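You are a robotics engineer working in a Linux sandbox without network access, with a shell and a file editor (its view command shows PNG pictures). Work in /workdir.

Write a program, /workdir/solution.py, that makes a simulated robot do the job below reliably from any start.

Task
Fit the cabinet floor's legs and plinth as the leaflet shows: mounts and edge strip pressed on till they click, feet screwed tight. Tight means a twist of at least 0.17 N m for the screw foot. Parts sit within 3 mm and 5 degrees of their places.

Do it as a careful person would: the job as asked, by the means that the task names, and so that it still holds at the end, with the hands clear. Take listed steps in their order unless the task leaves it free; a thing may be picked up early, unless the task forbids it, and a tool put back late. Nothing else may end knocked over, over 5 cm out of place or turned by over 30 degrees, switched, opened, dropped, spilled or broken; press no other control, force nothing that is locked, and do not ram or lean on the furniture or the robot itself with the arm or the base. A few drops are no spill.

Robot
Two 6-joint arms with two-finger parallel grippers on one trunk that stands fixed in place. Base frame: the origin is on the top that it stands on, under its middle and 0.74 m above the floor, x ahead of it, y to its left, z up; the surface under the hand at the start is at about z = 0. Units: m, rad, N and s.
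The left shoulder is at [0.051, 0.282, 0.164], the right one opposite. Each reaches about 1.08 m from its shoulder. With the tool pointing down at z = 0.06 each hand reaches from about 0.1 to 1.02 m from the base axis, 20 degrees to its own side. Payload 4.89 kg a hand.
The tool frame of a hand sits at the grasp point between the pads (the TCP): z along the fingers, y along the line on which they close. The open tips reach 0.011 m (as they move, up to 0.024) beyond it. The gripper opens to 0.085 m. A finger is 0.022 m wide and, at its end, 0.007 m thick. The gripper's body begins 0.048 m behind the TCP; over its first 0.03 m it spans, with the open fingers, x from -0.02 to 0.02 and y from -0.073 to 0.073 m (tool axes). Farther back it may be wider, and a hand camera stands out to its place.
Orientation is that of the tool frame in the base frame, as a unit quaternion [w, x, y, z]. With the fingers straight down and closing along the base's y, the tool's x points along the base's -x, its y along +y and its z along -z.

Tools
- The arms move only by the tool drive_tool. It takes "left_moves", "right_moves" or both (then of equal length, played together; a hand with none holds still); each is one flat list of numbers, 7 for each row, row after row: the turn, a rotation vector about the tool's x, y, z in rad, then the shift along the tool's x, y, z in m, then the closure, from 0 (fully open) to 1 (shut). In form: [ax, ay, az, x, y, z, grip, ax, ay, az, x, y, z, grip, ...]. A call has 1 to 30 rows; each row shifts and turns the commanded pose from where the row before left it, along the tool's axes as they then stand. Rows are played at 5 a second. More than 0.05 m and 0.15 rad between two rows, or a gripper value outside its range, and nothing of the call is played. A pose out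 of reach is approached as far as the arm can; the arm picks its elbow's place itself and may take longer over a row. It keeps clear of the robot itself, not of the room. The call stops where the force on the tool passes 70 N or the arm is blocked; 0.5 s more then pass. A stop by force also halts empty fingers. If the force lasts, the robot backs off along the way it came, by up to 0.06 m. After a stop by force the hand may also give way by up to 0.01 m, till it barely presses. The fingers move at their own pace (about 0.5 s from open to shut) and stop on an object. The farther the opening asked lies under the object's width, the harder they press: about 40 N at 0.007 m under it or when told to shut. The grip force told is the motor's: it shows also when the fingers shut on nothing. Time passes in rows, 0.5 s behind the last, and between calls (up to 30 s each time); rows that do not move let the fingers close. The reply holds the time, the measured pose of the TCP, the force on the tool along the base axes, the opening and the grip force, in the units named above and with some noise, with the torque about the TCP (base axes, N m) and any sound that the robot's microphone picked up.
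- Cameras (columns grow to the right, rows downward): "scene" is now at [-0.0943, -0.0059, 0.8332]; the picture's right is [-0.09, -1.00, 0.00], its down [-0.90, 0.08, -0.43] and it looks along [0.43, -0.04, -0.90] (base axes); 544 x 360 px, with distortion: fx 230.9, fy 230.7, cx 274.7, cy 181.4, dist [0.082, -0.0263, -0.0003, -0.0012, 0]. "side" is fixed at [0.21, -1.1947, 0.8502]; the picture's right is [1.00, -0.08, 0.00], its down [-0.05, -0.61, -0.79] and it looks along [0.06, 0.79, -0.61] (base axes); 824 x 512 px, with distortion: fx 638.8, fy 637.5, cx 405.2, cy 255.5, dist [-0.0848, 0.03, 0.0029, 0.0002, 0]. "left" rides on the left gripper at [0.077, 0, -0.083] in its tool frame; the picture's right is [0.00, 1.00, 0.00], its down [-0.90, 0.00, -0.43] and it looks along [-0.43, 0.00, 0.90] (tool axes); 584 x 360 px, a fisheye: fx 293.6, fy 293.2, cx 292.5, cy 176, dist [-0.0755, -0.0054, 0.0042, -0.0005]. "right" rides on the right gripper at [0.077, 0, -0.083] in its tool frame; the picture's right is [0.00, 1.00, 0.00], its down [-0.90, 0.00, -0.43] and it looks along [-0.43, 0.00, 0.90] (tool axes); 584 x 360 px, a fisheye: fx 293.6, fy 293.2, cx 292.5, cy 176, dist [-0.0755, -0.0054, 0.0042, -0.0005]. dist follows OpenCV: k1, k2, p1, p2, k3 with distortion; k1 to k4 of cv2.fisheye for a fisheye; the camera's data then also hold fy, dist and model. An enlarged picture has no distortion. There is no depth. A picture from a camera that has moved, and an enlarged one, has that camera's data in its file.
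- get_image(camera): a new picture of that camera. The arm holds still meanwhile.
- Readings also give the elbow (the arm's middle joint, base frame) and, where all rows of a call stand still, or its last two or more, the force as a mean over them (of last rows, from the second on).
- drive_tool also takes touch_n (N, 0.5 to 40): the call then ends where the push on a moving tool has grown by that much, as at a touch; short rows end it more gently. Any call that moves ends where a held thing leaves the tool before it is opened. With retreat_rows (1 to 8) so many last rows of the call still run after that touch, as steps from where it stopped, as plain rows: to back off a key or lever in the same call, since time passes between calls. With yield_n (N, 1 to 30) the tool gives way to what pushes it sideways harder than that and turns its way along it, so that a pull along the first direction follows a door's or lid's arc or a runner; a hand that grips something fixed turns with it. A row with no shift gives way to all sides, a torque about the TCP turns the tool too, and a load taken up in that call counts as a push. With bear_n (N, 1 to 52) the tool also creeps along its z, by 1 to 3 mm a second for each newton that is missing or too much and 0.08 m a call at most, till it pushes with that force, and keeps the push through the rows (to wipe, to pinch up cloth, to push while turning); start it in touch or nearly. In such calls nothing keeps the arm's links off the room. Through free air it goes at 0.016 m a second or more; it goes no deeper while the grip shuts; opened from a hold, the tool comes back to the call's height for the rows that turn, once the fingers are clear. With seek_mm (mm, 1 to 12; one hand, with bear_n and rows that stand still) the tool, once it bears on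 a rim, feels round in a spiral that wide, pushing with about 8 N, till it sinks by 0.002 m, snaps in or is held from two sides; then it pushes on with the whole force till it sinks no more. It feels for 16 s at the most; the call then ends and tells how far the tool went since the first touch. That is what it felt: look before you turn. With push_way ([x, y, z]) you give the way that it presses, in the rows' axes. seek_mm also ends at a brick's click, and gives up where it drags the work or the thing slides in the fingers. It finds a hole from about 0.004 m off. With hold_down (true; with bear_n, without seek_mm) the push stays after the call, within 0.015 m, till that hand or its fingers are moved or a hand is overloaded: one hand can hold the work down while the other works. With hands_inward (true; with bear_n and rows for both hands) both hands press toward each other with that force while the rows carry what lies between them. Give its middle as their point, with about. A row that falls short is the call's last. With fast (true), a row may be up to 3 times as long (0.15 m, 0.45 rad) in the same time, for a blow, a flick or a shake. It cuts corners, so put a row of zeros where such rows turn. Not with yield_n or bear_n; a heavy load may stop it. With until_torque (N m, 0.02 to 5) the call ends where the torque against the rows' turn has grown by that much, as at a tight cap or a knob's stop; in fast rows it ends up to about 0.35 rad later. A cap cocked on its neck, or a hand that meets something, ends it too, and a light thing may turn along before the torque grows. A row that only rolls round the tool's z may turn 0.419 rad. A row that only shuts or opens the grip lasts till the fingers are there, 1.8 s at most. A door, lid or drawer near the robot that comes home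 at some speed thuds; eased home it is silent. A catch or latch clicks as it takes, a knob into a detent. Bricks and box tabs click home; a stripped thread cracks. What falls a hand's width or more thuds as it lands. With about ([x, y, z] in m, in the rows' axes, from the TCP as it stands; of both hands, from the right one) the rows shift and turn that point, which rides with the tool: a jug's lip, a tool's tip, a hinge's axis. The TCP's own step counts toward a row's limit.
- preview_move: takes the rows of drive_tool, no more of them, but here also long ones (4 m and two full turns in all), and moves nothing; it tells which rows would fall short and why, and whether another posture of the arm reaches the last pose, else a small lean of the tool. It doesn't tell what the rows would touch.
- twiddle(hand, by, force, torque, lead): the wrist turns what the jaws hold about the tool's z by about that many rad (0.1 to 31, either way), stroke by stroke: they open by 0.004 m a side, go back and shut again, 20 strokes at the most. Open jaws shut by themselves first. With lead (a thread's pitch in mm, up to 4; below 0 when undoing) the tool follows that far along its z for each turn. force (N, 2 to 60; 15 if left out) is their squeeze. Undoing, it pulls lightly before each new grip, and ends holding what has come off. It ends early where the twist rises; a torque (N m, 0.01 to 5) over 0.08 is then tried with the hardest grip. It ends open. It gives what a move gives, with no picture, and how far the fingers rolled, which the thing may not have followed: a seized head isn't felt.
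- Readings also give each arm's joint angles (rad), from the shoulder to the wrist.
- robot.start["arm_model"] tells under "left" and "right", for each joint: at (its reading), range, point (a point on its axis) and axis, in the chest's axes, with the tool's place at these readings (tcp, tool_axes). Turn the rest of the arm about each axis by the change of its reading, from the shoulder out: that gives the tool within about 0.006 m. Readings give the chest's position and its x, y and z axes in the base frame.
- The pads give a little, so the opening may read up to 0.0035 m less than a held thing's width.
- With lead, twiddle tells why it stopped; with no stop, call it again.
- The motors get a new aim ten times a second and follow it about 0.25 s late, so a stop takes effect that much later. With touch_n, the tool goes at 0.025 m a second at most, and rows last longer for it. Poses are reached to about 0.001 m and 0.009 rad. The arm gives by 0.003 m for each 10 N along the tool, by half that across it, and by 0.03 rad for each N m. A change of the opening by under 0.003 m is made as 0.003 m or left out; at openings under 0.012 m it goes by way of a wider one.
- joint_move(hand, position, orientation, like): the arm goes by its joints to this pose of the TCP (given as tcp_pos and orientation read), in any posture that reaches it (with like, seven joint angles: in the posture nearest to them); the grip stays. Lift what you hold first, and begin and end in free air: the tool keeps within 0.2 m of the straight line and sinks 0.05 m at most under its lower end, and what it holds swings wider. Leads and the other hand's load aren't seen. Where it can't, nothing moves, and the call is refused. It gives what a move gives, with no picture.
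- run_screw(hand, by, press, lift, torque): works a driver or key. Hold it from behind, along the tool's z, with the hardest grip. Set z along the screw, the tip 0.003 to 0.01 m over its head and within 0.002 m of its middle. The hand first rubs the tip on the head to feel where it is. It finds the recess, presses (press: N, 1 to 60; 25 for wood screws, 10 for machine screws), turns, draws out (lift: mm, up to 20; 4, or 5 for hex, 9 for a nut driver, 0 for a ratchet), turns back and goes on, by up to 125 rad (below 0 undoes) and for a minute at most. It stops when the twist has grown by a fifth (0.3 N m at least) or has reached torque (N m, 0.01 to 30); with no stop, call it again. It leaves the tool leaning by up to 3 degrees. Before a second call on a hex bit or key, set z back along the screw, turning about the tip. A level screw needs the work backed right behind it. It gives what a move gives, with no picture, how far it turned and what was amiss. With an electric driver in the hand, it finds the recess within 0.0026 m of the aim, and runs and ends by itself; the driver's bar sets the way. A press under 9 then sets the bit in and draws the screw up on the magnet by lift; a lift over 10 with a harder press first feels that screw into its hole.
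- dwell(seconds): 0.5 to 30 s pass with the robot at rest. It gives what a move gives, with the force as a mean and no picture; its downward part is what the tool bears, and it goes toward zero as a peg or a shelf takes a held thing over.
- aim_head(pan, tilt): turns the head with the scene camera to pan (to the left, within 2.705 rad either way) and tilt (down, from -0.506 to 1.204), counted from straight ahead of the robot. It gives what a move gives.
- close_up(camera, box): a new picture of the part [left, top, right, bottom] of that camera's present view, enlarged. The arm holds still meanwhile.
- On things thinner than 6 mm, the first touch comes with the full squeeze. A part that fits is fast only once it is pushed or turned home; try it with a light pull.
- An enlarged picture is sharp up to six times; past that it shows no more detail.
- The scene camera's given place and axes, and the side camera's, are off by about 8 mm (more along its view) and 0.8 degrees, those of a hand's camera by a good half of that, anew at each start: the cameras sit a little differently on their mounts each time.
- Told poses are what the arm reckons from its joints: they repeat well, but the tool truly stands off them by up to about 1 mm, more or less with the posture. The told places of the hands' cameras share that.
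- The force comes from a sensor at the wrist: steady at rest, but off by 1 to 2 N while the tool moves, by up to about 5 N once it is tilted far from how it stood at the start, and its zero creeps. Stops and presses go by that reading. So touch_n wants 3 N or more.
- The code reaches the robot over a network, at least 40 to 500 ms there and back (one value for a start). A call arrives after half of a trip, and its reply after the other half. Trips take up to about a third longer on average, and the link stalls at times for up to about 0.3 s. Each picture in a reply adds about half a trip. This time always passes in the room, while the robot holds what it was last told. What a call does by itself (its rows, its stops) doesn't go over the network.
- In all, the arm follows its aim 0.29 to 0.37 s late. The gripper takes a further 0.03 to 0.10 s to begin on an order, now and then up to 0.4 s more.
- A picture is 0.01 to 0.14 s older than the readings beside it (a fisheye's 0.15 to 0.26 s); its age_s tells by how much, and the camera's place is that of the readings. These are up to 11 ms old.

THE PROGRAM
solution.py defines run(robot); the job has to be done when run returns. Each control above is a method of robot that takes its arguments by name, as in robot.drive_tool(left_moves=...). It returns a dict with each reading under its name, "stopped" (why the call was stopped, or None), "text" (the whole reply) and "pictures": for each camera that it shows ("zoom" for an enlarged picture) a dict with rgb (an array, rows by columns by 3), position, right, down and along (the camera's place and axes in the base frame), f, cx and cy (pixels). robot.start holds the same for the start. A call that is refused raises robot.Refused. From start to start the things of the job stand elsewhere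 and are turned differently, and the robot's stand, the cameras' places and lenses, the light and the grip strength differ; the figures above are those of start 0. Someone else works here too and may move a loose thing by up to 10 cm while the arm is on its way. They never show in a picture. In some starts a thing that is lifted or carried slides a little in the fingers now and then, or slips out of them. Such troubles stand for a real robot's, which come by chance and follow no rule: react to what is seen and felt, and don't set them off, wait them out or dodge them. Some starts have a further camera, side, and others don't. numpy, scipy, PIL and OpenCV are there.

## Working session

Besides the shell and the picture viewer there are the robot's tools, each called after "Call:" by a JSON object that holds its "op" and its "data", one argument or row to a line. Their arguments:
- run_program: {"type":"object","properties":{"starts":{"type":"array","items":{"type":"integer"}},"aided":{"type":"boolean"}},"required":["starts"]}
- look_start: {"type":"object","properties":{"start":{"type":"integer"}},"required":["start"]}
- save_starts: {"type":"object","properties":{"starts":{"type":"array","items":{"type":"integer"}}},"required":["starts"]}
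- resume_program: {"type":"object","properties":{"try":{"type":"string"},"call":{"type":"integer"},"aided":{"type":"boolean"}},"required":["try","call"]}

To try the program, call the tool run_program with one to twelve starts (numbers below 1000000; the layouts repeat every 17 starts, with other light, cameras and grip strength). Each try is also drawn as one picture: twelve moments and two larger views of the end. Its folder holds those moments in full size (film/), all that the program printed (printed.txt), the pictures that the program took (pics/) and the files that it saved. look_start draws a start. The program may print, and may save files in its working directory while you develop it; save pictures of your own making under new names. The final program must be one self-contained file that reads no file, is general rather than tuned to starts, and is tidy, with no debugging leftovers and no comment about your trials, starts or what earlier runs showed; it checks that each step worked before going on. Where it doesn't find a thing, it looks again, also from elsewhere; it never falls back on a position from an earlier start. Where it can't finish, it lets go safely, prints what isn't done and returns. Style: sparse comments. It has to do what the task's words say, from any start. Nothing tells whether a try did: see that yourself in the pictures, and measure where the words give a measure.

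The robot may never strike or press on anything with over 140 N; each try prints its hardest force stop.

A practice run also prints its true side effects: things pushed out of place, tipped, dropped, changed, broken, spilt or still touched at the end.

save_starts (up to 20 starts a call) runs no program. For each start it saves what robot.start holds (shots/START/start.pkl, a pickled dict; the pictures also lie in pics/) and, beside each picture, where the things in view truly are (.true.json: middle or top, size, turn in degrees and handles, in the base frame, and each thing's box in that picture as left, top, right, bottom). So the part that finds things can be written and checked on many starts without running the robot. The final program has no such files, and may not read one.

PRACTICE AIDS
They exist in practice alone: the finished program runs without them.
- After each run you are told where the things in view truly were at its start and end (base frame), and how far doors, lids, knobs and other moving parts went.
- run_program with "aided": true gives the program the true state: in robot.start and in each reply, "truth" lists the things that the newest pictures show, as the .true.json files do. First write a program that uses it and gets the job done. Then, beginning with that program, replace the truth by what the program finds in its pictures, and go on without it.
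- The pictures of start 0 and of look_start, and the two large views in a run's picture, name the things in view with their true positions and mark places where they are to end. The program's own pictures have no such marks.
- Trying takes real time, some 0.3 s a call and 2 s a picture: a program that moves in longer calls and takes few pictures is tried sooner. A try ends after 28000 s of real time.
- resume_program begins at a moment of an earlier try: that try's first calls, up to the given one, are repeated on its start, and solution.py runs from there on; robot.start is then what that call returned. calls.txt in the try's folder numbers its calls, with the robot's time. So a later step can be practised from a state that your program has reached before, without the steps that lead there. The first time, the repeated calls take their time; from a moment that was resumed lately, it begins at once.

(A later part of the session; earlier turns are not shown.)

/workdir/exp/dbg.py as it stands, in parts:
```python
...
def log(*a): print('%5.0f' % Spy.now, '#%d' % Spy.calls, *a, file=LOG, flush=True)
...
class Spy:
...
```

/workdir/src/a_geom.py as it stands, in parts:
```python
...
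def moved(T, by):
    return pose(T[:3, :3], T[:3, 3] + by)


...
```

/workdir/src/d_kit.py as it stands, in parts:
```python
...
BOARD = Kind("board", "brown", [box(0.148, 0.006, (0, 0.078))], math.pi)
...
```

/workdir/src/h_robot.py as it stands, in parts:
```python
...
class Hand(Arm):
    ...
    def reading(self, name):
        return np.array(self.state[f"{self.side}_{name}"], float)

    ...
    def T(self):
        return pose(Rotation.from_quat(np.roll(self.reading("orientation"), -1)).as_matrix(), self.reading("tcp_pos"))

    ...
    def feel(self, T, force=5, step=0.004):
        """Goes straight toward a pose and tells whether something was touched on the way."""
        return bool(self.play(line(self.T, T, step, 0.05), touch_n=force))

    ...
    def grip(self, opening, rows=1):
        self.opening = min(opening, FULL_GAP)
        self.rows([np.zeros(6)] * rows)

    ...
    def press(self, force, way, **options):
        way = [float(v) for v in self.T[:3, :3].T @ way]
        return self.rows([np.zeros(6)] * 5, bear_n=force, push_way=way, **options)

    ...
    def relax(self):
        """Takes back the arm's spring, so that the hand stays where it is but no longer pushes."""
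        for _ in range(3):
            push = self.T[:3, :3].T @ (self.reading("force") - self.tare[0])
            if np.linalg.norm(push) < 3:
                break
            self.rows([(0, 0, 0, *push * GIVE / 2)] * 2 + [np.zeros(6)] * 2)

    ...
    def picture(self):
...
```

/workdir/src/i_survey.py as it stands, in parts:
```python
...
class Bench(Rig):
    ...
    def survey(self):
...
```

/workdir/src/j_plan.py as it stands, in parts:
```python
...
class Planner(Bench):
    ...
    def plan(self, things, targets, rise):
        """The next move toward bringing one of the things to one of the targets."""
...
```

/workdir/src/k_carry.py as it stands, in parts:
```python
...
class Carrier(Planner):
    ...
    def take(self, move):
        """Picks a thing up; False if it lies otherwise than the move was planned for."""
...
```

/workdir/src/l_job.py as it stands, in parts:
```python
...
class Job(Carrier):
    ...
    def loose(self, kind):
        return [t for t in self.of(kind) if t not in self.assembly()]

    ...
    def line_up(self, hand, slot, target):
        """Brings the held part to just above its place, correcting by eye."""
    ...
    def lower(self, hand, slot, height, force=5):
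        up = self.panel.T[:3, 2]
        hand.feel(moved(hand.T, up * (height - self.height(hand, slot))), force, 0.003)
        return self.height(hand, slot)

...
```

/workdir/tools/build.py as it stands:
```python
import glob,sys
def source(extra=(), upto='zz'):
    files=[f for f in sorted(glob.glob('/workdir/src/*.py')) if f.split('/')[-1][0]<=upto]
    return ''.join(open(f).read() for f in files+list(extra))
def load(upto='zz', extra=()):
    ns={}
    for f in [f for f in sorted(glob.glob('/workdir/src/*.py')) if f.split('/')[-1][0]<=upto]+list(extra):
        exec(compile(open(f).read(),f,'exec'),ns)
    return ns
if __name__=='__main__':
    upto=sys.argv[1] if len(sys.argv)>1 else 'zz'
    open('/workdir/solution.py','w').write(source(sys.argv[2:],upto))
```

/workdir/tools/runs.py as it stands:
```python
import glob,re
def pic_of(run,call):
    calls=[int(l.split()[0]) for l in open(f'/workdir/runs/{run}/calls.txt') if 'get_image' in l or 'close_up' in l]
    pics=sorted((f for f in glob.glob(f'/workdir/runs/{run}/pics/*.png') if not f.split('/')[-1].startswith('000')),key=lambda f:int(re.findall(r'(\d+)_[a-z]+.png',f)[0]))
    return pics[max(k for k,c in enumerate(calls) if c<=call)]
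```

Call:
{"op": "run_program", "data": {
  "starts": [0,5,8,13,3,7],
  "aided": true
}}

```text
start 0: the program ran to its end; ended at 1323 s after 661 calls; force stops 1, the hardest at 70 N; side effects: pl seal is still touched; picture: runs/021_start0/film.png
truly, at the start (base frame, m): cabinet floor panel middle [0.275, -0.049, 0.012], turned -8.0 degrees; plinth clip middle [0.429, 0.306, 0.015], turned -164.0 degrees; plinth clip middle [0.437, -0.383, 0.015], turned -164.0 degrees; plinth board middle [0.34, 0.16, 0.047], turned 0.0 degrees; leg mount middle [0.503, 0.247, 0.02], turned -124.0 degrees; screw foot middle [0.469, 0.4, 0.028], turned 24.0 degrees; leg mount middle [0.172, -0.38, 0.02], turned -93.0 degrees; screw foot middle [0.369, -0.521, 0.028], turned 119.0 degrees; leg mount middle [0.226, 0.416, 0.02], turned -164.0 degrees; screw foot middle [0.329, 0.388, 0.028], turned 80.0 degrees; leg mount middle [0.399, -0.238, 0.032], turned 7.0 degrees; screw foot middle [0.223, -0.479, 0.028], turned 49.0 degrees; plinth edge strip middle [0.272, -0.261, 0.008], turned -170.0 degrees; leaflet middle [0.638, -0.111, 0.133], turned -95.0 degrees; taped screw carton middle [0.71, -0.6, 0.03], turned -98.0 degrees
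truly, at the end (base frame, m): cabinet floor panel middle [0.276, -0.053, 0.012], turned -8.0 degrees; plinth clip middle [0.371, -0.133, 0.043], turned -8.0 degrees; plinth clip middle [0.163, -0.105, 0.042], turned -9.0 degrees; plinth board middle [0.268, -0.147, 0.067], turned -8.0 degrees; leg mount middle [0.387, -0.015, 0.042], turned 172.0 degrees; screw foot middle [0.179, 0.013, 0.084], turned -46.0 degrees; leg mount middle [0.165, -0.091, 0.041], turned 171.0 degrees; screw foot middle [0.387, -0.015, 0.084], turned -155.0 degrees; leg mount middle [0.179, 0.013, 0.042], turned 171.0 degrees; screw foot middle [0.372, -0.12, 0.085], turned 43.0 degrees; leg mount middle [0.373, -0.119, 0.042], turned 172.0 degrees; screw foot middle [0.165, -0.091, 0.083], turned -152.0 degrees; plinth edge strip middle [0.262, -0.143, 0.174], turned -7.0 degrees; leaflet middle [0.638, -0.111, 0.133], turned -95.0 degrees
Setback: a strip did not go in

    ~~~~~~~~~~~~^^
  File "solution.py", line 1772, in new
    try: out = old(s, *a, **k)
               ~~~^^^^^^^^^^^^
  File "solution.py", line 1461, in recover
    self.set_down(hand, self.refuge(hand))
                        ~~~~~~~~~~~^^^^^^
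  File "solution.py", line 1468, in refuge
    cost = awkwardness(poses @ grasp) + self.tightness(hand, poses @ grasp, LIFT, self.solids(hand), hand.gap + 0.008)
                       ~~~~~~^~~~~~~
ValueError: matmul: Input operand 1 has a mismatch in its core dimension 0, with gufunc signature (n?,k),(k,m?)->(n?,m?) (size 4 is different from 0)

start 5: the program ran to its end; ended at 1455 s after 802 calls; force stops 0; side effects: pl plinth is still touched; pl seal is still touched; picture: runs/021_start5/film.png
truly, at the start (base frame, m): cabinet floor panel middle [0.33, 0.05, 0.012], turned -90.0 degrees; plinth clip middle [0.514, 0.324, 0.015], turned -71.0 degrees; plinth clip middle [0.119, -0.241, 0.015], turned -26.0 degrees; plinth board middle [0.34, 0.26, 0.047], turned 0.0 degrees; leg mount middle [0.173, 0.315, 0.02], turned -17.0 degrees; screw foot middle [0.179, 0.501, 0.028], turned -106.0 degrees; leg mount middle [0.47, -0.216, 0.02], turned 149.0 degrees; screw foot middle [0.255, -0.325, 0.036], turned -90.0 degrees; leg mount middle [0.43, 0.443, 0.02], turned 128.0 degrees; screw foot middle [0.137, 0.131, 0.028], turned 163.0 degrees; leg mount middle [0.071, -0.111, 0.02], turned -34.0 degrees; screw foot middle [0.432, -0.387, 0.028], turned 64.0 degrees; plinth edge strip middle [0.261, -0.147, 0.008], turned -5.0 degrees; leaflet middle [0.628, 0.011, 0.133], turned -92.0 degrees
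truly, at the end (base frame, m): cabinet floor panel middle [0.332, 0.05, 0.012], turned -90.0 degrees; plinth clip middle [0.266, 0.154, 0.042], turned -90.0 degrees; plinth clip middle [0.265, -0.054, 0.041], turned -90.0 degrees; plinth board middle [0.242, 0.046, 0.196], turned -90.0 degrees; leg mount middle [0.28, 0.155, 0.042], turned -90.0 degrees; screw foot middle [0.28, 0.155, 0.085], turned 177.0 degrees; leg mount middle [0.385, 0.155, 0.042], turned -90.0 degrees; screw foot middle [0.385, 0.155, 0.084], turned -25.0 degrees; leg mount middle [0.383, -0.056, 0.041], turned 90.0 degrees; screw foot middle [0.383, -0.056, 0.083], turned 178.0 degrees; leg mount middle [0.279, -0.055, 0.041], turned 89.0 degrees; screw foot middle [0.279, -0.055, 0.083], turned 78.0 degrees; plinth edge strip middle [0.241, 0.057, 0.236], turned 90.0 degrees; leaflet middle [0.628, 0.011, 0.133], turned -92.0 degrees
Setback: a strip did not go in

    ~~~~~~~~~~~~^^
  File "solution.py", line 1772, in new
    try: out = old(s, *a, **k)
               ~~~^^^^^^^^^^^^
  File "solution.py", line 1461, in recover
    self.set_down(hand, self.refuge(hand))
                        ~~~~~~~~~~~^^^^^^
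  File "solution.py", line 1468, in refuge
    cost = awkwardness(poses @ grasp) + self.tightness(hand, poses @ grasp, LIFT, self.solids(hand), hand.gap + 0.008)
                       ~~~~~~^~~~~~~
ValueError: matmul: Input operand 1 has a mismatch in its core dimension 0, with gufunc signature (n?,k),(k,m?)->(n?,m?) (size 4 is different from 0)

start 8: the program ran to its end; ended at 1244 s after 687 calls; force stops 0; side effects: none; picture: runs/021_start8/film.png
truly, at the start (base frame, m): cabinet floor panel middle [0.33, -0.05, 0.012], turned -90.0 degrees; plinth clip middle [0.556, 0.286, 0.015], turned 89.0 degrees; plinth clip middle [0.575, -0.311, 0.015], turned -8.0 degrees; plinth board middle [0.34, 0.16, 0.047], turned 0.0 degrees; leg mount middle [0.308, 0.404, 0.02], turned -12.0 degrees; screw foot middle [0.185, 0.275, 0.028], turned -55.0 degrees; leg mount middle [0.4, -0.286, 0.029], turned 179.0 degrees; screw foot middle [0.034, -0.262, 0.028], turned -156.0 degrees; leg mount middle [0.167, 0.011, 0.02], turned -121.0 degrees; screw foot middle [0.4, 0.383, 0.028], turned 3.0 degrees; leg mount middle [0.228, -0.261, 0.031], turned -173.0 degrees; screw foot middle [0.166, -0.527, 0.028], turned 21.0 degrees; plinth edge strip middle [0.34, -0.26, 0.008], turned 0.0 degrees; leaflet middle [0.655, -0.027, 0.133], turned -92.0 degrees; taped screw carton middle [0.71, -0.6, 0.03], turned -98.0 degrees
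truly, at the end (base frame, m): cabinet floor panel middle [0.328, -0.049, 0.012], turned -90.0 degrees; plinth clip middle [0.262, -0.154, 0.042], turned -90.0 degrees; plinth clip middle [0.261, 0.056, 0.042], turned -90.0 degrees; plinth board middle [0.234, -0.05, 0.067], turned 90.0 degrees; leg mount middle [0.277, -0.154, 0.041], turned -90.0 degrees; screw foot middle [0.381, -0.153, 0.083], turned -86.0 degrees; leg mount middle [0.38, 0.057, 0.041], turned 89.0 degrees; screw foot middle [0.276, 0.056, 0.083], turned -100.0 degrees; leg mount middle [0.381, -0.153, 0.041], turned 91.0 degrees; screw foot middle [0.38, 0.057, 0.083], turned -40.0 degrees; leg mount middle [0.276, 0.056, 0.041], turned 90.0 degrees; screw foot middle [0.277, -0.154, 0.083], turned 133.0 degrees; plinth edge strip middle [0.34, -0.26, 0.007], turned 0.0 degrees
Setback: no way was found to move a strip
Setback: no way was found to move a strip
Setback: no way was found to move a strip
Setback: no way was found to move a strip
Setback: no way was found to move a strip
Setback: no way was found to move a strip
Setback: no way was found to move a strip
Setback: no way was found to move a strip
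Setback: no way was found to move a strip
Setback: no way was found to move a strip
Not fitted: strip

start 13: the program ran to its end; ended at 1766 s after 953 calls; force stops 0; side effects: pl foot3 on the floor; legs leaflet on the floor; picture: runs/021_start13/film.png
truly, at the start (base frame, m): cabinet floor panel middle [0.261, -0.012, 0.012], turned -180.0 degrees; plinth clip middle [0.546, 0.201, 0.015], turned 95.0 degrees; plinth clip middle [0.476, -0.392, 0.015], turned 45.0 degrees; plinth board middle [0.34, 0.16, 0.047], turned 0.0 degrees; leg mount middle [0.527, 0.293, 0.02], turned 38.0 degrees; screw foot middle [0.187, 0.343, 0.028], turned -138.0 degrees; leg mount middle [0.275, -0.521, 0.02], turned -63.0 degrees; screw foot middle [0.178, -0.48, 0.02], turned -39.0 degrees; leg mount middle [0.423, 0.336, 0.02], turned -12.0 degrees; screw foot middle [0.335, 0.405, 0.02], turned 28.0 degrees; leg mount middle [0.183, -0.302, 0.02], turned 138.0 degrees; screw foot middle [0.105, -0.203, 0.028], turned 88.0 degrees; plinth edge strip middle [0.34, -0.26, 0.008], turned 0.0 degrees; taped screw carton middle [0.71, -0.6, 0.03], turned -98.0 degrees; leaflet middle [0.634, -0.12, 0.133], turned -88.0 degrees
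truly, at the end (base frame, m): cabinet floor panel middle [0.262, -0.013, 0.012], turned 180.0 degrees; plinth clip middle [0.368, 0.053, 0.041], turned 179.0 degrees; plinth clip middle [0.158, 0.054, 0.041], turned 180.0 degrees; plinth board middle [0.34, 0.16, 0.047], turned 0.0 degrees; leg mount middle [0.367, 0.039, 0.041], turned 179.0 degrees; screw foot middle [0.367, 0.039, 0.083], turned 179.0 degrees; leg mount middle [0.157, -0.065, 0.041], turned -1.0 degrees; screw foot middle [0.157, 0.039, 0.083], turned 17.0 degrees; leg mount middle [0.157, 0.039, 0.041], turned 0.0 degrees; screw foot middle [0.367, -0.065, 0.085], turned 3.0 degrees; leg mount middle [0.367, -0.065, 0.042], turned 179.0 degrees; screw foot middle [0.173, 0.337, -0.712], turned 101.0 degrees; plinth edge strip middle [0.34, -0.26, 0.008], turned 0.0 degrees
Setback: a foot was not gripped well
Setback: a foot is not where it was
Setback: the fingers met something on the way to a foot
Setback: a foot is not where it was
Setback: a foot is not where it was
Setback: a foot was not found
Setback: a foot was not found
Setback: a foot was not found
Setback: a foot was not found
Setback: a foot was not found
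Setback: a foot was not found
Not fitted: foot, board, strip

start 3: the program ran to its end; ended at 600 s after 360 calls; force stops 0; side effects: none; picture: runs/021_start3/film.png
truly, at the start (base frame, m): cabinet floor panel middle [0.33, -0.15, 0.012], turned -90.0 degrees; plinth clip middle [0.301, 0.325, 0.015], turned -139.0 degrees; plinth clip middle [0.465, -0.544, 0.015], turned 109.0 degrees; plinth board middle [0.34, 0.06, 0.047], turned 0.0 degrees; leg mount middle [0.51, 0.215, 0.02], turned 164.0 degrees; screw foot middle [0.158, 0.271, 0.028], turned 123.0 degrees; leg mount middle [0.204, -0.392, 0.02], turned 107.0 degrees; screw foot middle [0.192, -0.505, 0.028], turned 116.0 degrees; leg mount middle [0.172, 0.176, 0.02], turned 108.0 degrees; screw foot middle [0.421, 0.327, 0.028], turned 90.0 degrees; leg mount middle [0.504, -0.415, 0.02], turned 149.0 degrees; screw foot middle [0.31, -0.657, 0.028], turned 92.0 degrees; plinth edge strip middle [0.34, -0.359, 0.008], turned 0.0 degrees; leaflet middle [0.63, -0.078, 0.133], turned -93.0 degrees; taped screw carton middle [0.71, -0.7, 0.03], turned -98.0 degrees
truly, at the end (base frame, m): cabinet floor panel middle [0.33, -0.15, 0.012], turned -90.0 degrees; plinth clip middle [0.301, 0.325, 0.015], turned -139.0 degrees; plinth clip middle [0.465, -0.544, 0.015], turned 109.0 degrees; plinth board middle [0.34, 0.06, 0.047], turned 0.0 degrees; leg mount middle [0.278, -0.045, 0.041], turned -90.0 degrees; screw foot middle [0.158, 0.271, 0.028], turned 123.0 degrees; leg mount middle [0.382, -0.255, 0.041], turned 90.0 degrees; screw foot middle [0.192, -0.505, 0.028], turned 116.0 degrees; leg mount middle [0.371, -0.15, 0.045], turned 109.0 degrees;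 screw foot middle [0.421, 0.327, 0.028], turned 90.0 degrees; leg mount middle [0.382, -0.045, 0.041], turned -90.0 degrees; screw foot middle [0.31, -0.657, 0.028], turned 92.0 degrees; plinth edge strip middle [0.34, -0.359, 0.008], turned 0.0 degrees
Setback: the right arm was held up (stopped in row 27 (right hand): the held thing left the tool; the commanded pose is now the measured one)
Setback: a mount is not where it was
Not fitted: mount, clip, clip, foot, foot, foot, foot, board, strip

start 7: the program ran to its end; ended at 243 s after 133 calls; force stops 0; side effects: none; picture: runs/021_start7/film.png
truly, at the start (base frame, m): cabinet floor panel middle [0.31, -0.11, 0.012], turned -170.0 degrees; plinth clip middle [0.545, 0.216, 0.015], turned 54.0 degrees; plinth clip middle [0.622, -0.477, 0.015], turned -73.0 degrees; plinth board middle [0.34, 0.06, 0.047], turned 0.0 degrees; leg mount middle [0.173, 0.253, 0.02], turned -129.0 degrees; screw foot middle [0.091, 0.105, 0.028], turned 98.0 degrees; leg mount middle [0.445, -0.578, 0.02], turned -4.0 degrees; screw foot middle [0.288, -0.288, 0.031], turned 1.0 degrees; leg mount middle [0.414, 0.138, 0.02], turned -144.0 degrees; screw foot middle [0.294, 0.341, 0.028], turned -86.0 degrees; leg mount middle [0.218, -0.387, 0.027], turned -53.0 degrees; screw foot middle [0.366, -0.595, 0.028], turned 65.0 degrees; plinth edge strip middle [0.34, -0.36, 0.008], turned 0.0 degrees; leaflet middle [0.634, -0.212, 0.133], turned -93.0 degrees; taped screw carton middle [0.71, -0.7, 0.03], turned -98.0 degrees
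truly, at the end (base frame, m): cabinet floor panel middle [0.31, -0.11, 0.012], turned -170.0 degrees; plinth clip middle [0.545, 0.216, 0.015], turned 54.0 degrees; plinth clip middle [0.622, -0.477, 0.015], turned -73.0 degrees; plinth board middle [0.34, 0.06, 0.047], turned 0.0 degrees; leg mount middle [0.173, 0.253, 0.02], turned -129.0 degrees; screw foot middle [0.091, 0.105, 0.028], turned 98.0 degrees; leg mount middle [0.445, -0.578, 0.02], turned -4.0 degrees; screw foot middle [0.288, -0.288, 0.031], turned 1.0 degrees; leg mount middle [0.414, 0.138, 0.02], turned -144.0 degrees; screw foot middle [0.294, 0.341, 0.028], turned -86.0 degrees; leg mount middle [0.218, -0.387, 0.027], turned -53.0 degrees; screw foot middle [0.366, -0.595, 0.028], turned 65.0 degrees; plinth edge strip middle [0.34, -0.36, 0.008], turned 0.0 degrees
Setback: the left arm found no free way
Setback: the left arm found no free way
Setback: the left arm found no free way
Setback: the left arm found no free way
Setback: the left arm found no free way
Setback: the left arm found no free way
Setback: the left arm found no free way
Setback: the left arm found no free way
Setback: the left arm found no free way
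Setback: the left arm found no free way
Not fitted: mount, mount, mount, mount, clip, clip, foot, foot, foot, foot, board, strip
```

```bash
cd /workdir; cat > tools/lg.sh <<'E'
#!/bin/bash
# lg.sh RUN FROM_PATTERN N : the log from the last line matching a pattern on
f=/workdir/runs/$1/log.txt; n=$(grep -n -E "$2" $f | ${4:-tail} -1 | cut -d: -f1)
tail -n +$n $f | head -$3 | sed -E "s/stopped in row ([0-9]+) \([a-z]+ hand\): (.{0,28}).*/STOP\1 \2/; s/ +/ /g; s/'//g; s/, /,/g" | cut -c1-${W:-170}
E
chmod +x tools/lg.sh; tools/lg.sh 021_start0 "plan [a-z]+ board" 62 head
```

```text
 1122 #562 plan right board (340.5,161.2,46.0) cost 1.0 w12 lean 0,0 FINAL to (263.9,-142.9,28.5) 
 1126 #564 inspect err (0.3,0.4,-0.9) yaw -0.0 tilt 0.0/0 
 1132 #566 r {touch_n: 6} 13 p (340.8,160.3,83.2) F [-0.2,0.7,0.1] T [-0.11,-0.03,0.02] gap 0.0256 q5 -2.234 
 1136 #568 take True gap 12.0 
 1141 #570 r {touch_n: 6} 7 p (264.6,-143.4,157.1) F [0.9,0.0,-2.1] T [-0.04,0.14,0.02] gap 0.012 q5 -2.48 
 1144 #571 watch from (-48.0,-297.3,-100.0) in tool 
 1144 #573 track 0.93 err (0.8,-0.1,0.4) yaw 0.4 tilt 0.3/0 at (275.8,-53.2,21.4) -7.6 
 1144 #573 check_hold 0.80 err (-0.2,-0.1,-0.4) yaw 0.4 tilt 0.5/0 hold (0.6,0.0,75.6) 
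 1148 #576 track 0.91 err (0.7,-0.2,0.7) yaw 0.4 tilt 0.3/0 at (275.7,-53.3,21.7) -7.6 
 1148 #576 check_hold 0.77 err (0.2,-0.0,0.2) yaw 0.4 tilt 0.6/0 hold (0.4,0.4,75.7) 
 1155 #578 r {touch_n: 5} 12 p (264.7,-143.2,105.3) F [0.2,1.0,-0.8] T [-0.16,0.09,0.02] gap 0.012 q5 -2.477 STOP12 the force on the tool change
 1155 #578 lower (0.4) 
 1157 #579 r {bear_n: 10} 5 p (265.0,-143.3,104.8) F [-0.6,-0.6,6.3] T [-0.11,0.24,-0.02] gap 0.012 q5 -2.478 
 1157 #579 push_in True h (-0.1) 
 1169 #588 track 0.89 err (0.7,0.2,0.6) yaw 0.5 tilt 0.4/0 at (275.8,-52.8,21.6) -7.5 
 1169 #588 fill ======== board True home 1 
 1169 #588 plan right strip (271.6,-260.3,7.6) cost 1.6 w19 lean 0,0 FINAL to (264.5,-142.5,94.8) 
 1175 #590 inspect err (0.8,0.8,0.3) yaw -0.4 tilt 0.2/0 
 1181 #592 r {touch_n: 6} 13 p (273.7,-260.9,28.0) F [0.2,0.1,0.2] T [-0.04,0.03,-0.01] gap 0.0331 q5 -0.052 
 1185 #594 take True gap 18.4 
 1193 #596 r {touch_n: 6} 8 p (264.5,-141.7,160.4) F [0.6,0.1,0.4] T [-0.06,0.09,-0.01] gap 0.0184 q5 -2.492 
 1195 #597 watch from (-45.2,-297.3,-99.4) in tool 
 1201 #604 track 0.87 err (0.7,-0.6,0.7) yaw 0.4 tilt 0.1/0 at (275.8,-53.6,21.7) -7.6 
 1201 #604 check_hold 0.90 err (-0.3,-0.6,-0.6) yaw -0.0 tilt 0.5/1 hold (2.5,-0.7,28.4) 
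 1204 #607 track 0.86 err (0.6,-0.5,0.9) yaw 0.4 tilt 0.1/0 at (275.6,-53.4,21.9) -7.6 
 1204 #607 check_hold 0.90 err (-0.2,-0.3,-0.7) yaw -0.4 tilt 0.1/0 hold (2.5,-0.5,28.4) 
 1209 #609 r {touch_n: 5} 4 p (261.5,-142.5,133.6) F [0.5,-1.0,-0.5] T [0.04,-0.04,-0.04] gap 0.0184 q5 -2.457 STOP4 the force on the tool change
 1209 #609 lower (9.7) 
 1211 #610 r {bear_n: 10} 5 p (261.8,-141.8,128.9) F [0.0,-2.4,8.0] T [-0.03,0.49,0.07] gap 0.0184 q5 -2.457 
 1213 #611 r {bear_n: 32} 5 p (262.1,-142.5,128.9) F [-2.6,-7.1,30.2] T [-0.48,0.29,-0.12] gap 0.0187 q5 -2.452 
 1215 #612 r {bear_n: 42} 5 p (262.3,-142.9,127.4) F [-6.1,-8.9,42.3] T [-0.7,0.26,-0.17] gap 0.0187 q5 -2.449 
 1217 #613 r {bear_n: 52} 5 p (262.4,-143.4,126.9) F [-6.8,-10.1,50.0] T [-0.82,0.45,-0.16] gap 0.0187 q5 -2.449 
 1217 #613 click_in False h (3.0) 
 1230 #619 r {touch_n: 6} 8 p (260.8,-141.9,161.5) F [0.9,-0.4,-0.3] T [0.03,0.13,-0.01] gap 0.0187 q5 -2.463 
 1230 #619 watch from (-45.8,-296.6,-100.5) in tool 
 1230 #621 track 0.89 err (-0.3,-0.2,0.8) yaw 0.3 tilt 0.1/0 at (275.7,-53.2,21.8) -7.7 
 1230 #621 check_hold 0.65 err (9.1,-1.6,-5.7) yaw 0.2 tilt 0.3/1 hold (11.3,-0.2,28.8) 
 1239 #629 track 0.89 err (-0.2,-0.1,0.7) yaw 0.3 tilt 0.1/0 at (275.8,-53.2,21.7) -7.7 
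 1239 #629 check_hold 0.84 err (9.4,-1.7,-1.3) yaw 0.3 tilt 0.5/1 hold (12.4,-0.1,23.9) 
 1242 #632 track 0.91 err (-0.4,-0.2,0.8) yaw 0.3 tilt 0.1/0 at (275.6,-53.3,21.8) -7.7 
 1242 #632 check_hold 0.88 err (4.0,-0.9,-0.3) yaw 0.3 tilt 0.4/1 hold (6.7,-0.1,23.9) 
 1245 #635 track 0.89 err (-0.3,-0.3,0.9) yaw 0.3 tilt 0.1/0 at (275.7,-53.3,21.9) -7.7 
 1245 #635 check_hold 0.72 err (1.2,0.0,0.2) yaw -0.4 tilt 0.1/1 hold (2.9,-0.1,23.2) 
 1250 #637 r {touch_n: 5} 4 p (260.9,-141.8,129.2) F [-0.3,-0.7,3.7] T [-0.1,0.13,-0.01] gap 0.0187 q5 -2.475 
 1250 #637 lower (10.8) 
 1252 #638 r {bear_n: 10} 5 p (261.5,-142.6,128.7) F [-1.9,-2.5,10.8] T [-0.18,0.22,-0.06] gap 0.0187 q5 -2.475 
 1269 #639 r {bear_n: 20,seek_mm: 4} 5 p (267.0,-144.2,128.2) F [-2.1,-1.4,9.0] T [-0.3,0.17,-0.16] gap 0.0187 q5 -2.491 
 1269 #639 click_in False h (9.8) 
 1279 #644 r {touch_n: 6} 7 p (261.1,-142.7,156.5) F [0.8,0.3,-0.3] T [-0.07,0.11,0.0] gap 0.0184 q5 -2.478 
 1281 #645 watch from (-43.6,-297.2,-100.2) in tool 
 1281 #647 track 0.88 err (-0.0,-0.1,1.0) yaw 0.3 tilt 0.1/0 at (276.0,-53.1,22.0) -7.7 
 1281 #647 check_hold 0.86 err (0.2,-0.1,-0.2) yaw -0.1 tilt 0.4/1 hold (2.1,-0.1,23.1) 
 1285 #650 track 0.86 err (-0.2,-0.2,1.3) yaw 0.3 tilt 0.1/0 at (275.8,-53.2,22.3) -7.7 
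 1285 #650 check_hold 0.92 err (-0.0,-0.6,-0.8) yaw -0.5 tilt 0.3/1 hold (2.3,-0.3,23.6) 
 1290 #652 r {touch_n: 5} 4 p (262.1,-141.7,129.1) F [0.3,-0.9,2.8] T [-0.07,0.17,0.0] gap 0.0184 q5 -2.463 
 1290 #652 lower (9.5) 
 1292 #653 r {bear_n: 10} 5 p (262.3,-141.7,128.6) F [1.3,-1.8,8.4] T [-0.16,0.3,-0.01] gap 0.0184 q5 -2.463 
 1309 #654 r {bear_n: 20,seek_mm: 4} 5 p (267.8,-149.2,127.0) F [2.5,1.0,6.5] T [-0.23,0.03,-0.03] gap 0.0184 q5 -2.496 
 1311 #655 r {bear_n: 32} 5 p (267.8,-149.1,126.2) F [-1.0,-4.0,32.1] T [-0.54,0.21,-0.04] gap 0.0187 q5 -2.489 
 1313 #656 r {bear_n: 42} 5 p (267.9,-149.0,125.9) F [-2.6,-4.2,40.0] T [-0.56,0.15,-0.03] gap 0.0187 q5 -2.489 
 1315 #657 r {bear_n: 52} 5 p (268.2,-149.1,125.7) F [-4.4,-7.0,51.1] T [-0.75,0.33,-0.03] gap 0.0187 q5 -2.487 
 1315 #657 click_in False h (6.1) 
```

```bash
cd /workdir && tools/lg.sh 021_start5 "plan [a-z]+ board" 42 head
```

```text
 1196 #632 plan right board (340.5,261.0,45.9) cost 1.0 w12 lean 0,0 FINAL to (242.1,50.6,29.0) 
 1200 #636 inspect err (0.4,0.5,-2.6) yaw -0.1 tilt 0.2/0 
 1206 #638 r {touch_n: 6} 13 p (340.8,259.8,81.4) F [-0.1,0.5,1.0] T [-0.06,-0.02,0.03] gap 0.0256 q5 -2.142 
 1210 #640 take True gap 12.1 
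 1216 #642 r {touch_n: 6} 7 p (241.5,50.5,157.3) F [-0.6,0.5,-0.9] T [-0.06,-0.07,0.03] gap 0.0121 q5 -0.632 
 1221 #643 watch from (-94.3,264.5,-149.5) in tool 
 1228 #650 track 0.75 err (0.1,0.1,0.9) yaw -0.3 tilt 0.2/0 at (332.1,50.0,21.9) -90.3 
 1228 #650 check_hold 0.91 err (1.1,0.6,0.3) yaw 0.6 tilt 0.4/0 hold (1.2,-0.4,73.7) 
 1238 #660 track 0.74 err (0.2,0.3,1.3) yaw -0.3 tilt 0.3/0 at (332.2,50.3,22.3) -90.3 
 1238 #660 check_hold 0.95 err (1.2,0.6,0.6) yaw 0.5 tilt 0.1/1 hold (1.0,-0.4,73.4) 
 1244 #662 r {touch_n: 5} 12 p (241.6,49.0,103.9) F [0.5,-0.4,0.9] T [0.24,-0.07,0.04] gap 0.0121 q5 -0.646 
 1244 #662 lower (0.1) 
 1246 #663 r {bear_n: 10} 5 p (241.7,49.3,103.5) F [-0.8,-1.2,7.3] T [0.15,-0.02,0.07] gap 0.0121 q5 -0.646 
 1246 #663 push_in True h (-0.3) 
 1259 #673 track 0.85 err (0.4,0.1,0.4) yaw -0.3 tilt 0.5/0 at (332.3,50.1,21.4) -90.3 
 1259 #673 fill ======== board True home 2 
 1259 #673 plan right strip (260.7,-147.1,7.3) cost 2.2 w19 lean 20,20 FINAL to (241.6,50.2,94.3) 
 1264 #675 inspect err (0.2,-0.2,-0.8) yaw -0.4 tilt 0.1/0 
 1270 #677 r {touch_n: 6} 13 p (297.7,-150.4,30.2) F [0.1,0.6,0.2] T [-0.06,0.01,0.04] gap 0.0324 q5 0.424 
 1273 #679 take True gap 18.7 
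 1280 #681 r {touch_n: 6} 8 p (241.1,86.3,162.9) F [-0.7,0.5,0.6] T [0.03,-0.09,0.04] gap 0.0187 q5 -0.489 
 1282 #682 watch from (-36.9,261.1,-174.6) in tool 
 1294 #694 track 0.77 err (0.2,0.1,0.8) yaw -0.3 tilt 0.2/0 at (332.2,50.1,21.8) -90.3 
 1294 #694 check_hold 0.64 err (0.3,0.9,0.5) yaw -0.3 tilt 0.3/0 hold (-36.3,-0.4,30.2) 
 1308 #707 track 0.76 err (0.0,0.2,0.9) yaw -0.4 tilt 0.2/0 at (332.0,50.1,21.9) -90.4 
 1308 #707 check_hold 0.80 err (0.3,0.1,-2.3) yaw -0.3 tilt 0.2/0 hold (-37.0,-0.3,32.5) 
 1317 #715 track 0.76 err (-0.1,0.2,0.9) yaw -0.4 tilt 0.1/0 at (331.9,50.2,21.9) -90.4 
 1317 #715 check_hold 0.67 err (-0.0,0.3,-1.2) yaw -0.2 tilt 0.5/0 hold (-37.3,-0.2,31.0) 
 1321 #717 r {touch_n: 5} 4 p (241.0,87.6,136.2) F [-1.5,0.4,1.2] T [0.11,-0.17,0.09] gap 0.0184 q5 -0.482 STOP4 the force on the tool change
 1321 #717 lower (10.0) 
 1323 #718 r {bear_n: 10} 5 p (240.6,87.8,135.5) F [-3.1,1.8,9.9] T [-0.32,-0.04,0.02] gap 0.0184 q5 -0.48 
 1335 #719 r {bear_n: 20,seek_mm: 4} 5 p (237.1,85.2,130.3) F [-1.9,-0.1,6.8] T [0.28,0.02,0.11] gap 0.0184 q5 -0.557 STOP5 it sank and bears again,or 
 1337 #720 r {bear_n: 32} 5 p (236.0,86.9,122.5) F [-7.2,0.7,18.9] T [-0.12,0.17,-0.01] gap 0.0187 q5 -0.555 
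 1339 #721 r {bear_n: 42} 5 p (235.8,87.2,105.3) F [-7.2,2.0,19.0] T [-0.09,0.06,-0.15] gap 0.0187 q5 -0.553 
 1341 #722 r {bear_n: 52} 5 p (237.7,87.2,79.7) F [-5.6,-1.5,25.4] T [0.25,-0.54,-0.16] gap 0.0173 q5 -0.552 
 1341 #722 click_in False h (-52.0) 
 1353 #728 r {touch_n: 6} 8 p (241.3,88.7,163.6) F [-1.5,0.3,-1.9] T [0.1,-0.22,0.09] gap 0.0167 q5 -0.489 
 1355 #729 watch from (-35.6,263.2,-171.6) in tool 
 1367 #741 track 0.68 err (0.4,0.3,0.7) yaw -0.4 tilt 0.2/0 at (332.3,50.3,21.7) -90.4 
 1367 #741 check_hold 0.07 err (0.2,-4.5,-57.9) yaw -0.5 tilt 0.1/10 hold (-37.3,-0.2,31.0) 
 1382 #754 track 0.68 err (0.1,0.3,1.0) yaw -0.4 tilt 0.2/0 at (332.1,50.3,22.0) -90.4 
 1382 #754 check_hold 0.05 err (-0.4,-4.7,-57.1) yaw -0.5 tilt 0.1/10 hold (-37.3,-0.2,31.0) 
```

```bash
cd /workdir && cat >> tools/runs.py <<'E'
import pickle
def replies(run):
    f=open(f'/workdir/runs/{run}/replies.pkl','rb'); out=[('start',{},pickle.load(f))]
    while True:
        try: out.append(pickle.load(f))
        except EOFError: return out
def tr(r,*names): return ' '.join('%s(%d,%d,%d y%d t%d)'%(t['name'].split()[1][:2],*[round(1000*v) for v in t['centre']],t['yaw'],t['tilt']) for t in r.get('truth') or [] if any(n in t['name'] for n in names))
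E
python - <<'E'
import sys; sys.path[:0]=['tools']
from runs import *
for run,a,b in (('021_start0',572,612),('021_start5',655,700),('021_start8',640,690)):
    R=replies(run); print(run); last=None
    for k in range(a,min(b,len(R))):
        if R[k][0]=='get_image':
            s=tr(R[k][2],'board','clip','panel')
            if s!=last: print(k,R[k][1]['camera'][0],s)
            last=s
print([t for t in R[-1][2].get('truth',[]) if 'board' in t['name'] or 'clip' in t['name']])
E
```

```text
021_start0
572 r fl(275,-53,12 y-8 t0) cl(371,-132,41 y-9 t0) cl(163,-105,41 y-9 t0) bo(264,-143,121 y-8 t0)
575 r fl(275,-53,12 y-8 t0) cl(371,-132,41 y-9 t0) cl(163,-105,41 y-9 t0) bo(264,-143,101 y-8 t0)
583 r fl(275,-53,12 y-8 t0) cl(370,-134,43 y-8 t8) cl(162,-105,42 y-8 t6) bo(263,-147,67 y-8 t8)
598 r fl(275,-53,12 y-8 t0) cl(370,-134,43 y-8 t7) cl(162,-105,42 y-8 t6) bo(263,-147,67 y-8 t7)
021_start5
655 l fl(332,50,12 y-90 t0) cl(267,155,42 y-90 t0) cl(266,-55,41 y-91 t0) bo(241,50,102 y-91 t1)
668 r fl(332,50,12 y-90 t0) cl(265,155,43 y-90 t8) cl(265,-55,42 y-90 t6) bo(237,50,67 y-90 t8)
021_start8
648 l fl(328,-49,12 y-90 t0) cl(263,-154,41 y-89 t0) cl(263,55,41 y-89 t0) bo(340,160,47 y0 t0)
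658 l fl(328,-49,12 y-90 t0) cl(263,-154,41 y-89 t0) cl(263,55,41 y-89 t0) bo(238,-49,119 y90 t0)
666 l fl(328,-49,12 y-90 t0) cl(263,-154,41 y-89 t0) cl(263,55,41 y-89 t0) bo(237,-49,102 y90 t0)
680 l fl(328,-49,12 y-90 t0) cl(262,-154,42 y-90 t6) cl(261,56,42 y-90 t6) bo(234,-50,67 y90 t8)
[{'name': 'plinth clip', 'centre': [0.262, -0.154, 0.042], 'size': [0.044, 0.072, 0.03], 'yaw': -90.0, 'tilt': 6, 'foot_top_z': [0.023, 0.061]}, {'name': 'plinth clip', 'centre': [0.261, 0.056, 0.042], 'size': [0.044, 0.072, 0.03], 'yaw': -90.0, 'tilt': 6, 'foot_top_z': [0.023, 0.061]}, {'name': 'plinth board', 'centre': [0.234, -0.05, 0.067], 'size': [0.296, 0.012, 0.078], 'yaw': 90.0, 'tilt': 8, 'foot_top_z': [0.027, 0.106]}]
```

```bash
cd /workdir && ls runs/00[1-4]*/pics | head -70 | tr '\n' ' '; ls v | tr '\n' ' '; ls pics | head; python -c "
import json;d=json.load(open('/workdir/shots/0/pics/000_scene.true.json'));print(d.keys());print({k:v for k,v in d.items() if k!='things'});print(d['things'][:2])"
```

```text
runs/002_start0/pics: 000_left.json 000_left.png 000_right.json 000_right.png 000_scene.json 000_scene.png 000_side.json 000_side.png 001_zoom.json 001_zoom.png 003_scene.json 003_scene.png 004_zoom.json 004_zoom.png 006_zoom.json 006_zoom.png 007_zoom.json 007_zoom.png 008_zoom.json 008_zoom.png 009_zoom.json 009_zoom.png 010_zoom.json 010_zoom.png 012_zoom.json 012_zoom.png 013_zoom.json 013_zoom.png  runs/003_start0/pics: 000_left.json 000_left.png 000_right.json 000_right.png 000_scene.json 000_scene.png 000_side.json 000_side.png 001_zoom.json 001_zoom.png 002_zoom.json 002_zoom.png 003_zoom.json 003_zoom.png 004_zoom.json 004_zoom.png  runs/004_start0/pics: 000_left.json 000_left.png 000_right.json 000_right.png 000_scene.json 000_scene.png 000_side.json 000_side.png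 006_right.json 006_right.png 009_zoom.json 009_zoom.png 012_zoom.json 012_zoom.png 014_zoom.json 014_zoom.png 017_zoom.json 017_zoom.png 019_right.json 019_right.png 022_right.json a.png b.png leaf.png side0.png side12.png side16.png side4.png side8.png dict_keys(['time_s', 'things'])
{'time_s': 0.0}
[{'name': 'cabinet floor panel', 'centre': [0.275, -0.049, 0.012], 'size': [0.3, 0.2, 0.018], 'yaw': -8.0, 'tilt': 0, 'foot_top_z': [0.003, 0.021], 'box': [246, 149, 303, 224]}, {'name': 'plinth clip', 'centre': [0.429, 0.306, 0.015], 'size': [0.044, 0.072, 0.03], 'yaw': -164.0, 'tilt': 0, 'foot_top_z': [0.0, 0.03], 'box': [175, 149, 195, 163]}]
```

View /workdir/v/leaf.png

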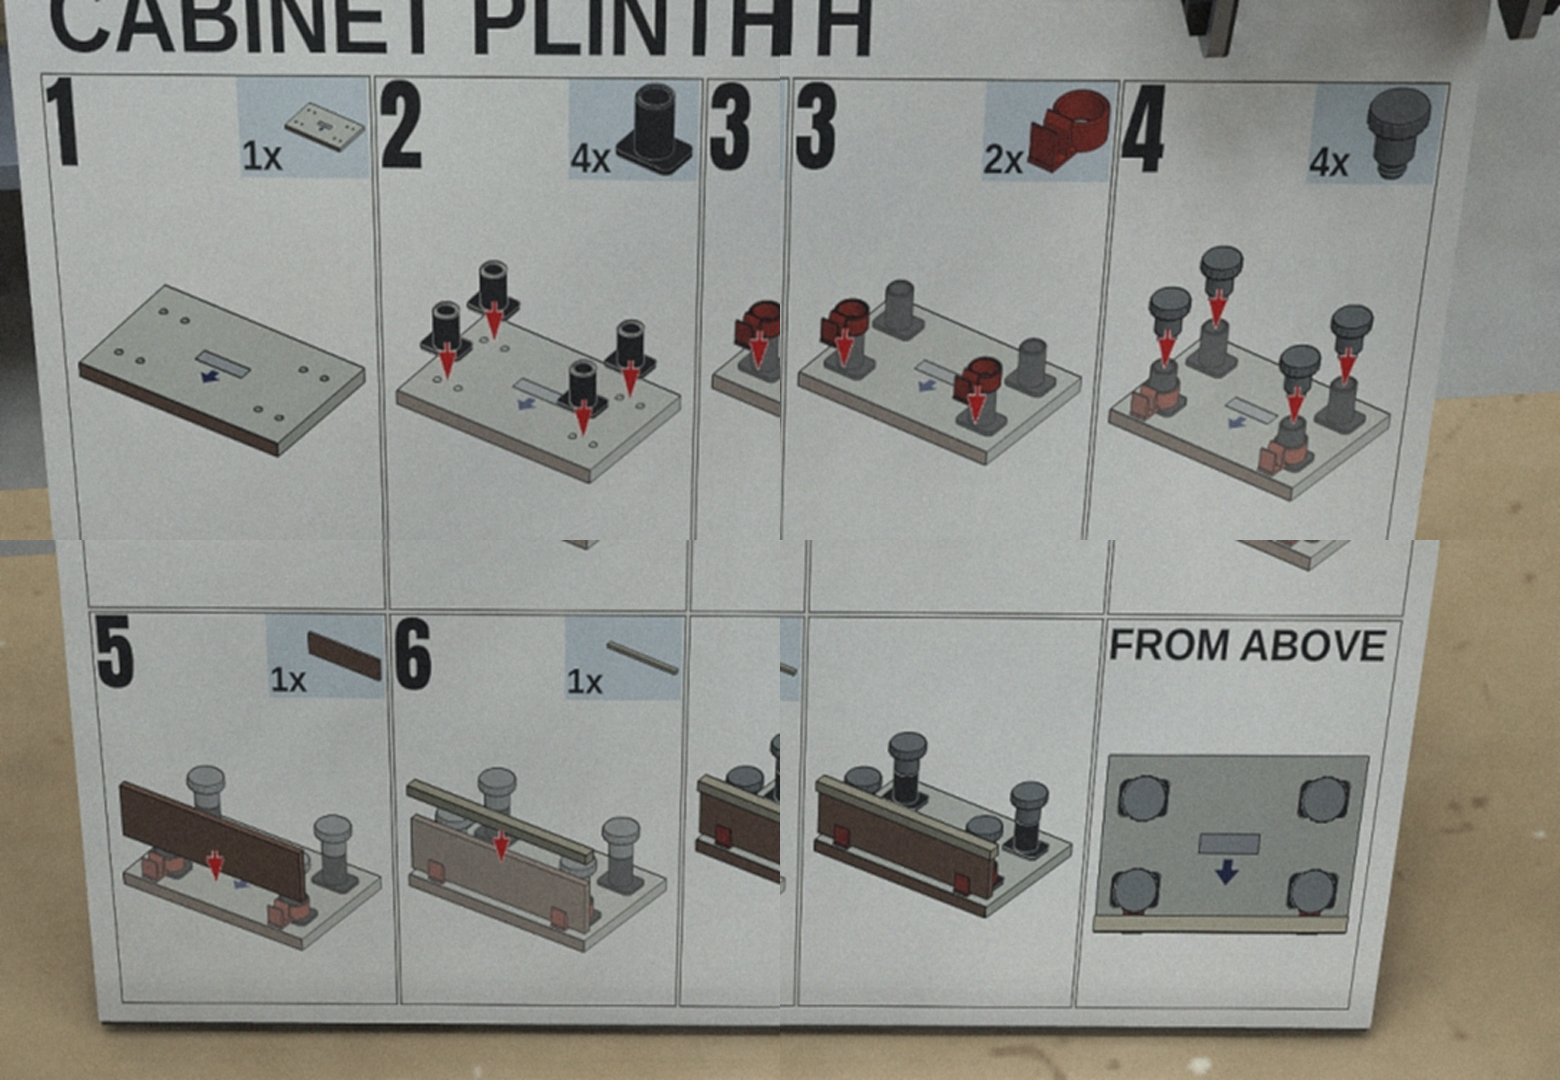

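View /workdir/start0/pics/000_side.png

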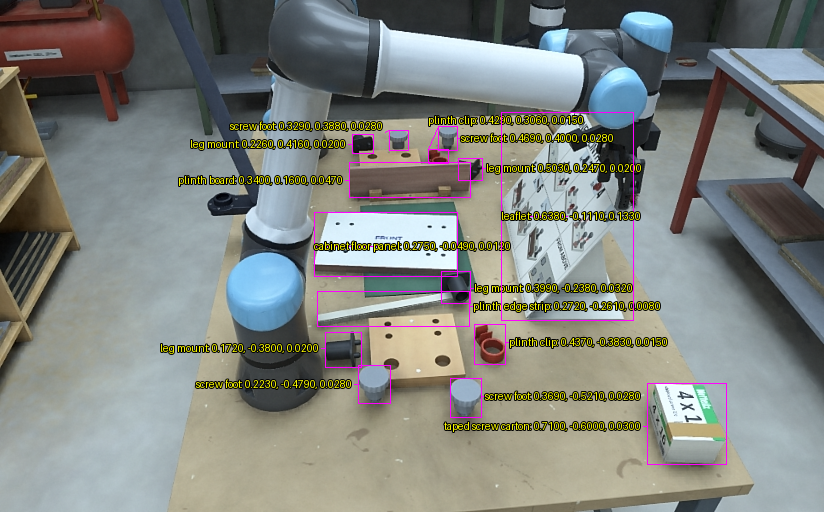

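```bash
cd /workdir
grep -h "fill" runs/021_start8/log.txt | cut -c1-60; ls runs/021_start8/*.pkl | tr '\n' ' '
cat > exp/e_board.py <<'E'

def show(job, hand, tag):
    hand.picture()
    print(tag, int(Spy.now), ' '.join('%s(%d,%d,%d t%d)' % (t['name'].split()[1][:2], *[round(1000 * v) for v in t['centre']], t['tilt']) for t in Spy.truth if 'clip' in t['name'] or 'board' in t['name'] or 'panel' in t['name']), 'home', job.state['home'], 'F', np.round(hand.reading('force') - hand.tare[0], 1))
def work(job):
    job.survey()
    slot = job.steps[3][0]
    move = job.plan(job.loose(BOARD), [job.panel.T @ p for p in slot.places], 0.09)
    hand = move.hand; other = hand.other
    job.take(move); job.line_up(hand, slot, move.target); job.lower(hand, slot, 0.001)
    show(job, other, 'in'); T0 = hand.T; out = -job.panel.T[:3, 1]
    def release(tag):
        hand.grip(0.03); show(job, other, tag + ' open'); hand.robot.dwell(seconds=20); show(job, other, tag + ' later')
    for by in 0.002, 0.003:
        hand.move(moved(T0, by * out), 0.001); show(job, other, 'pulled %g' % by)
        hand.feel(moved(hand.T, -0.002 * Z), 3, 0.001); show(job, other, 'down')
        release('%g' % by)
        hand.move(moved(T0, 0.004 * out)); hand.grip(0.004); hand.move(moved(T0, 0.0005 * Z), 0.001); show(job, other, 'regrip')
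    for f in 15, 30:
        hand.press(f, -Z); show(job, other, 'press %d' % f)
    hand.relax(); release('pressed')
Job.work = work
Job.finish = lambda s: None
E
python tools/build.py zz exp/dbg.py exp/e_board.py
```

```text
  266 #149 fill ======== mount True home 1 
  329 #184 fill ======== mount True home 2 
  427 #242 fill ======== mount True home 3 [3.8s]
  513 #289 fill ======== mount True home 4 [3.4s]
  564 #319 fill ======== clip True home 4 
  625 #354 fill ======== clip True home 4 
  738 #408 fill ======== foot True home 4 [3.0s]
  894 #497 fill ======== foot True home 4 [3.8s]
 1034 #569 fill ======== foot True home 4 [2.3s]
 1179 #648 fill ======== foot True home 4 [2.3s]
 1237 #685 fill ======== board True home 4 
 1237 #685 fill ======== strip False home 4 
runs/021_start8/ck_149.pkl runs/021_start8/ck_184.pkl runs/021_start8/ck_242.pkl runs/021_start8/ck_289.pkl runs/021_start8/ck_319.pkl runs/021_start8/ck_354.pkl runs/021_start8/ck_408.pkl runs/021_start8/ck_497.pkl runs/021_start8/ck_569.pkl runs/021_start8/ck_648.pkl runs/021_start8/ck_685.pkl runs/021_start8/replies.pkl 
```

```bash
cd /workdir && echo /workdir/runs/021_start8/ck_648.pkl > exp/resume.txt
```

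```text
(no output)
```

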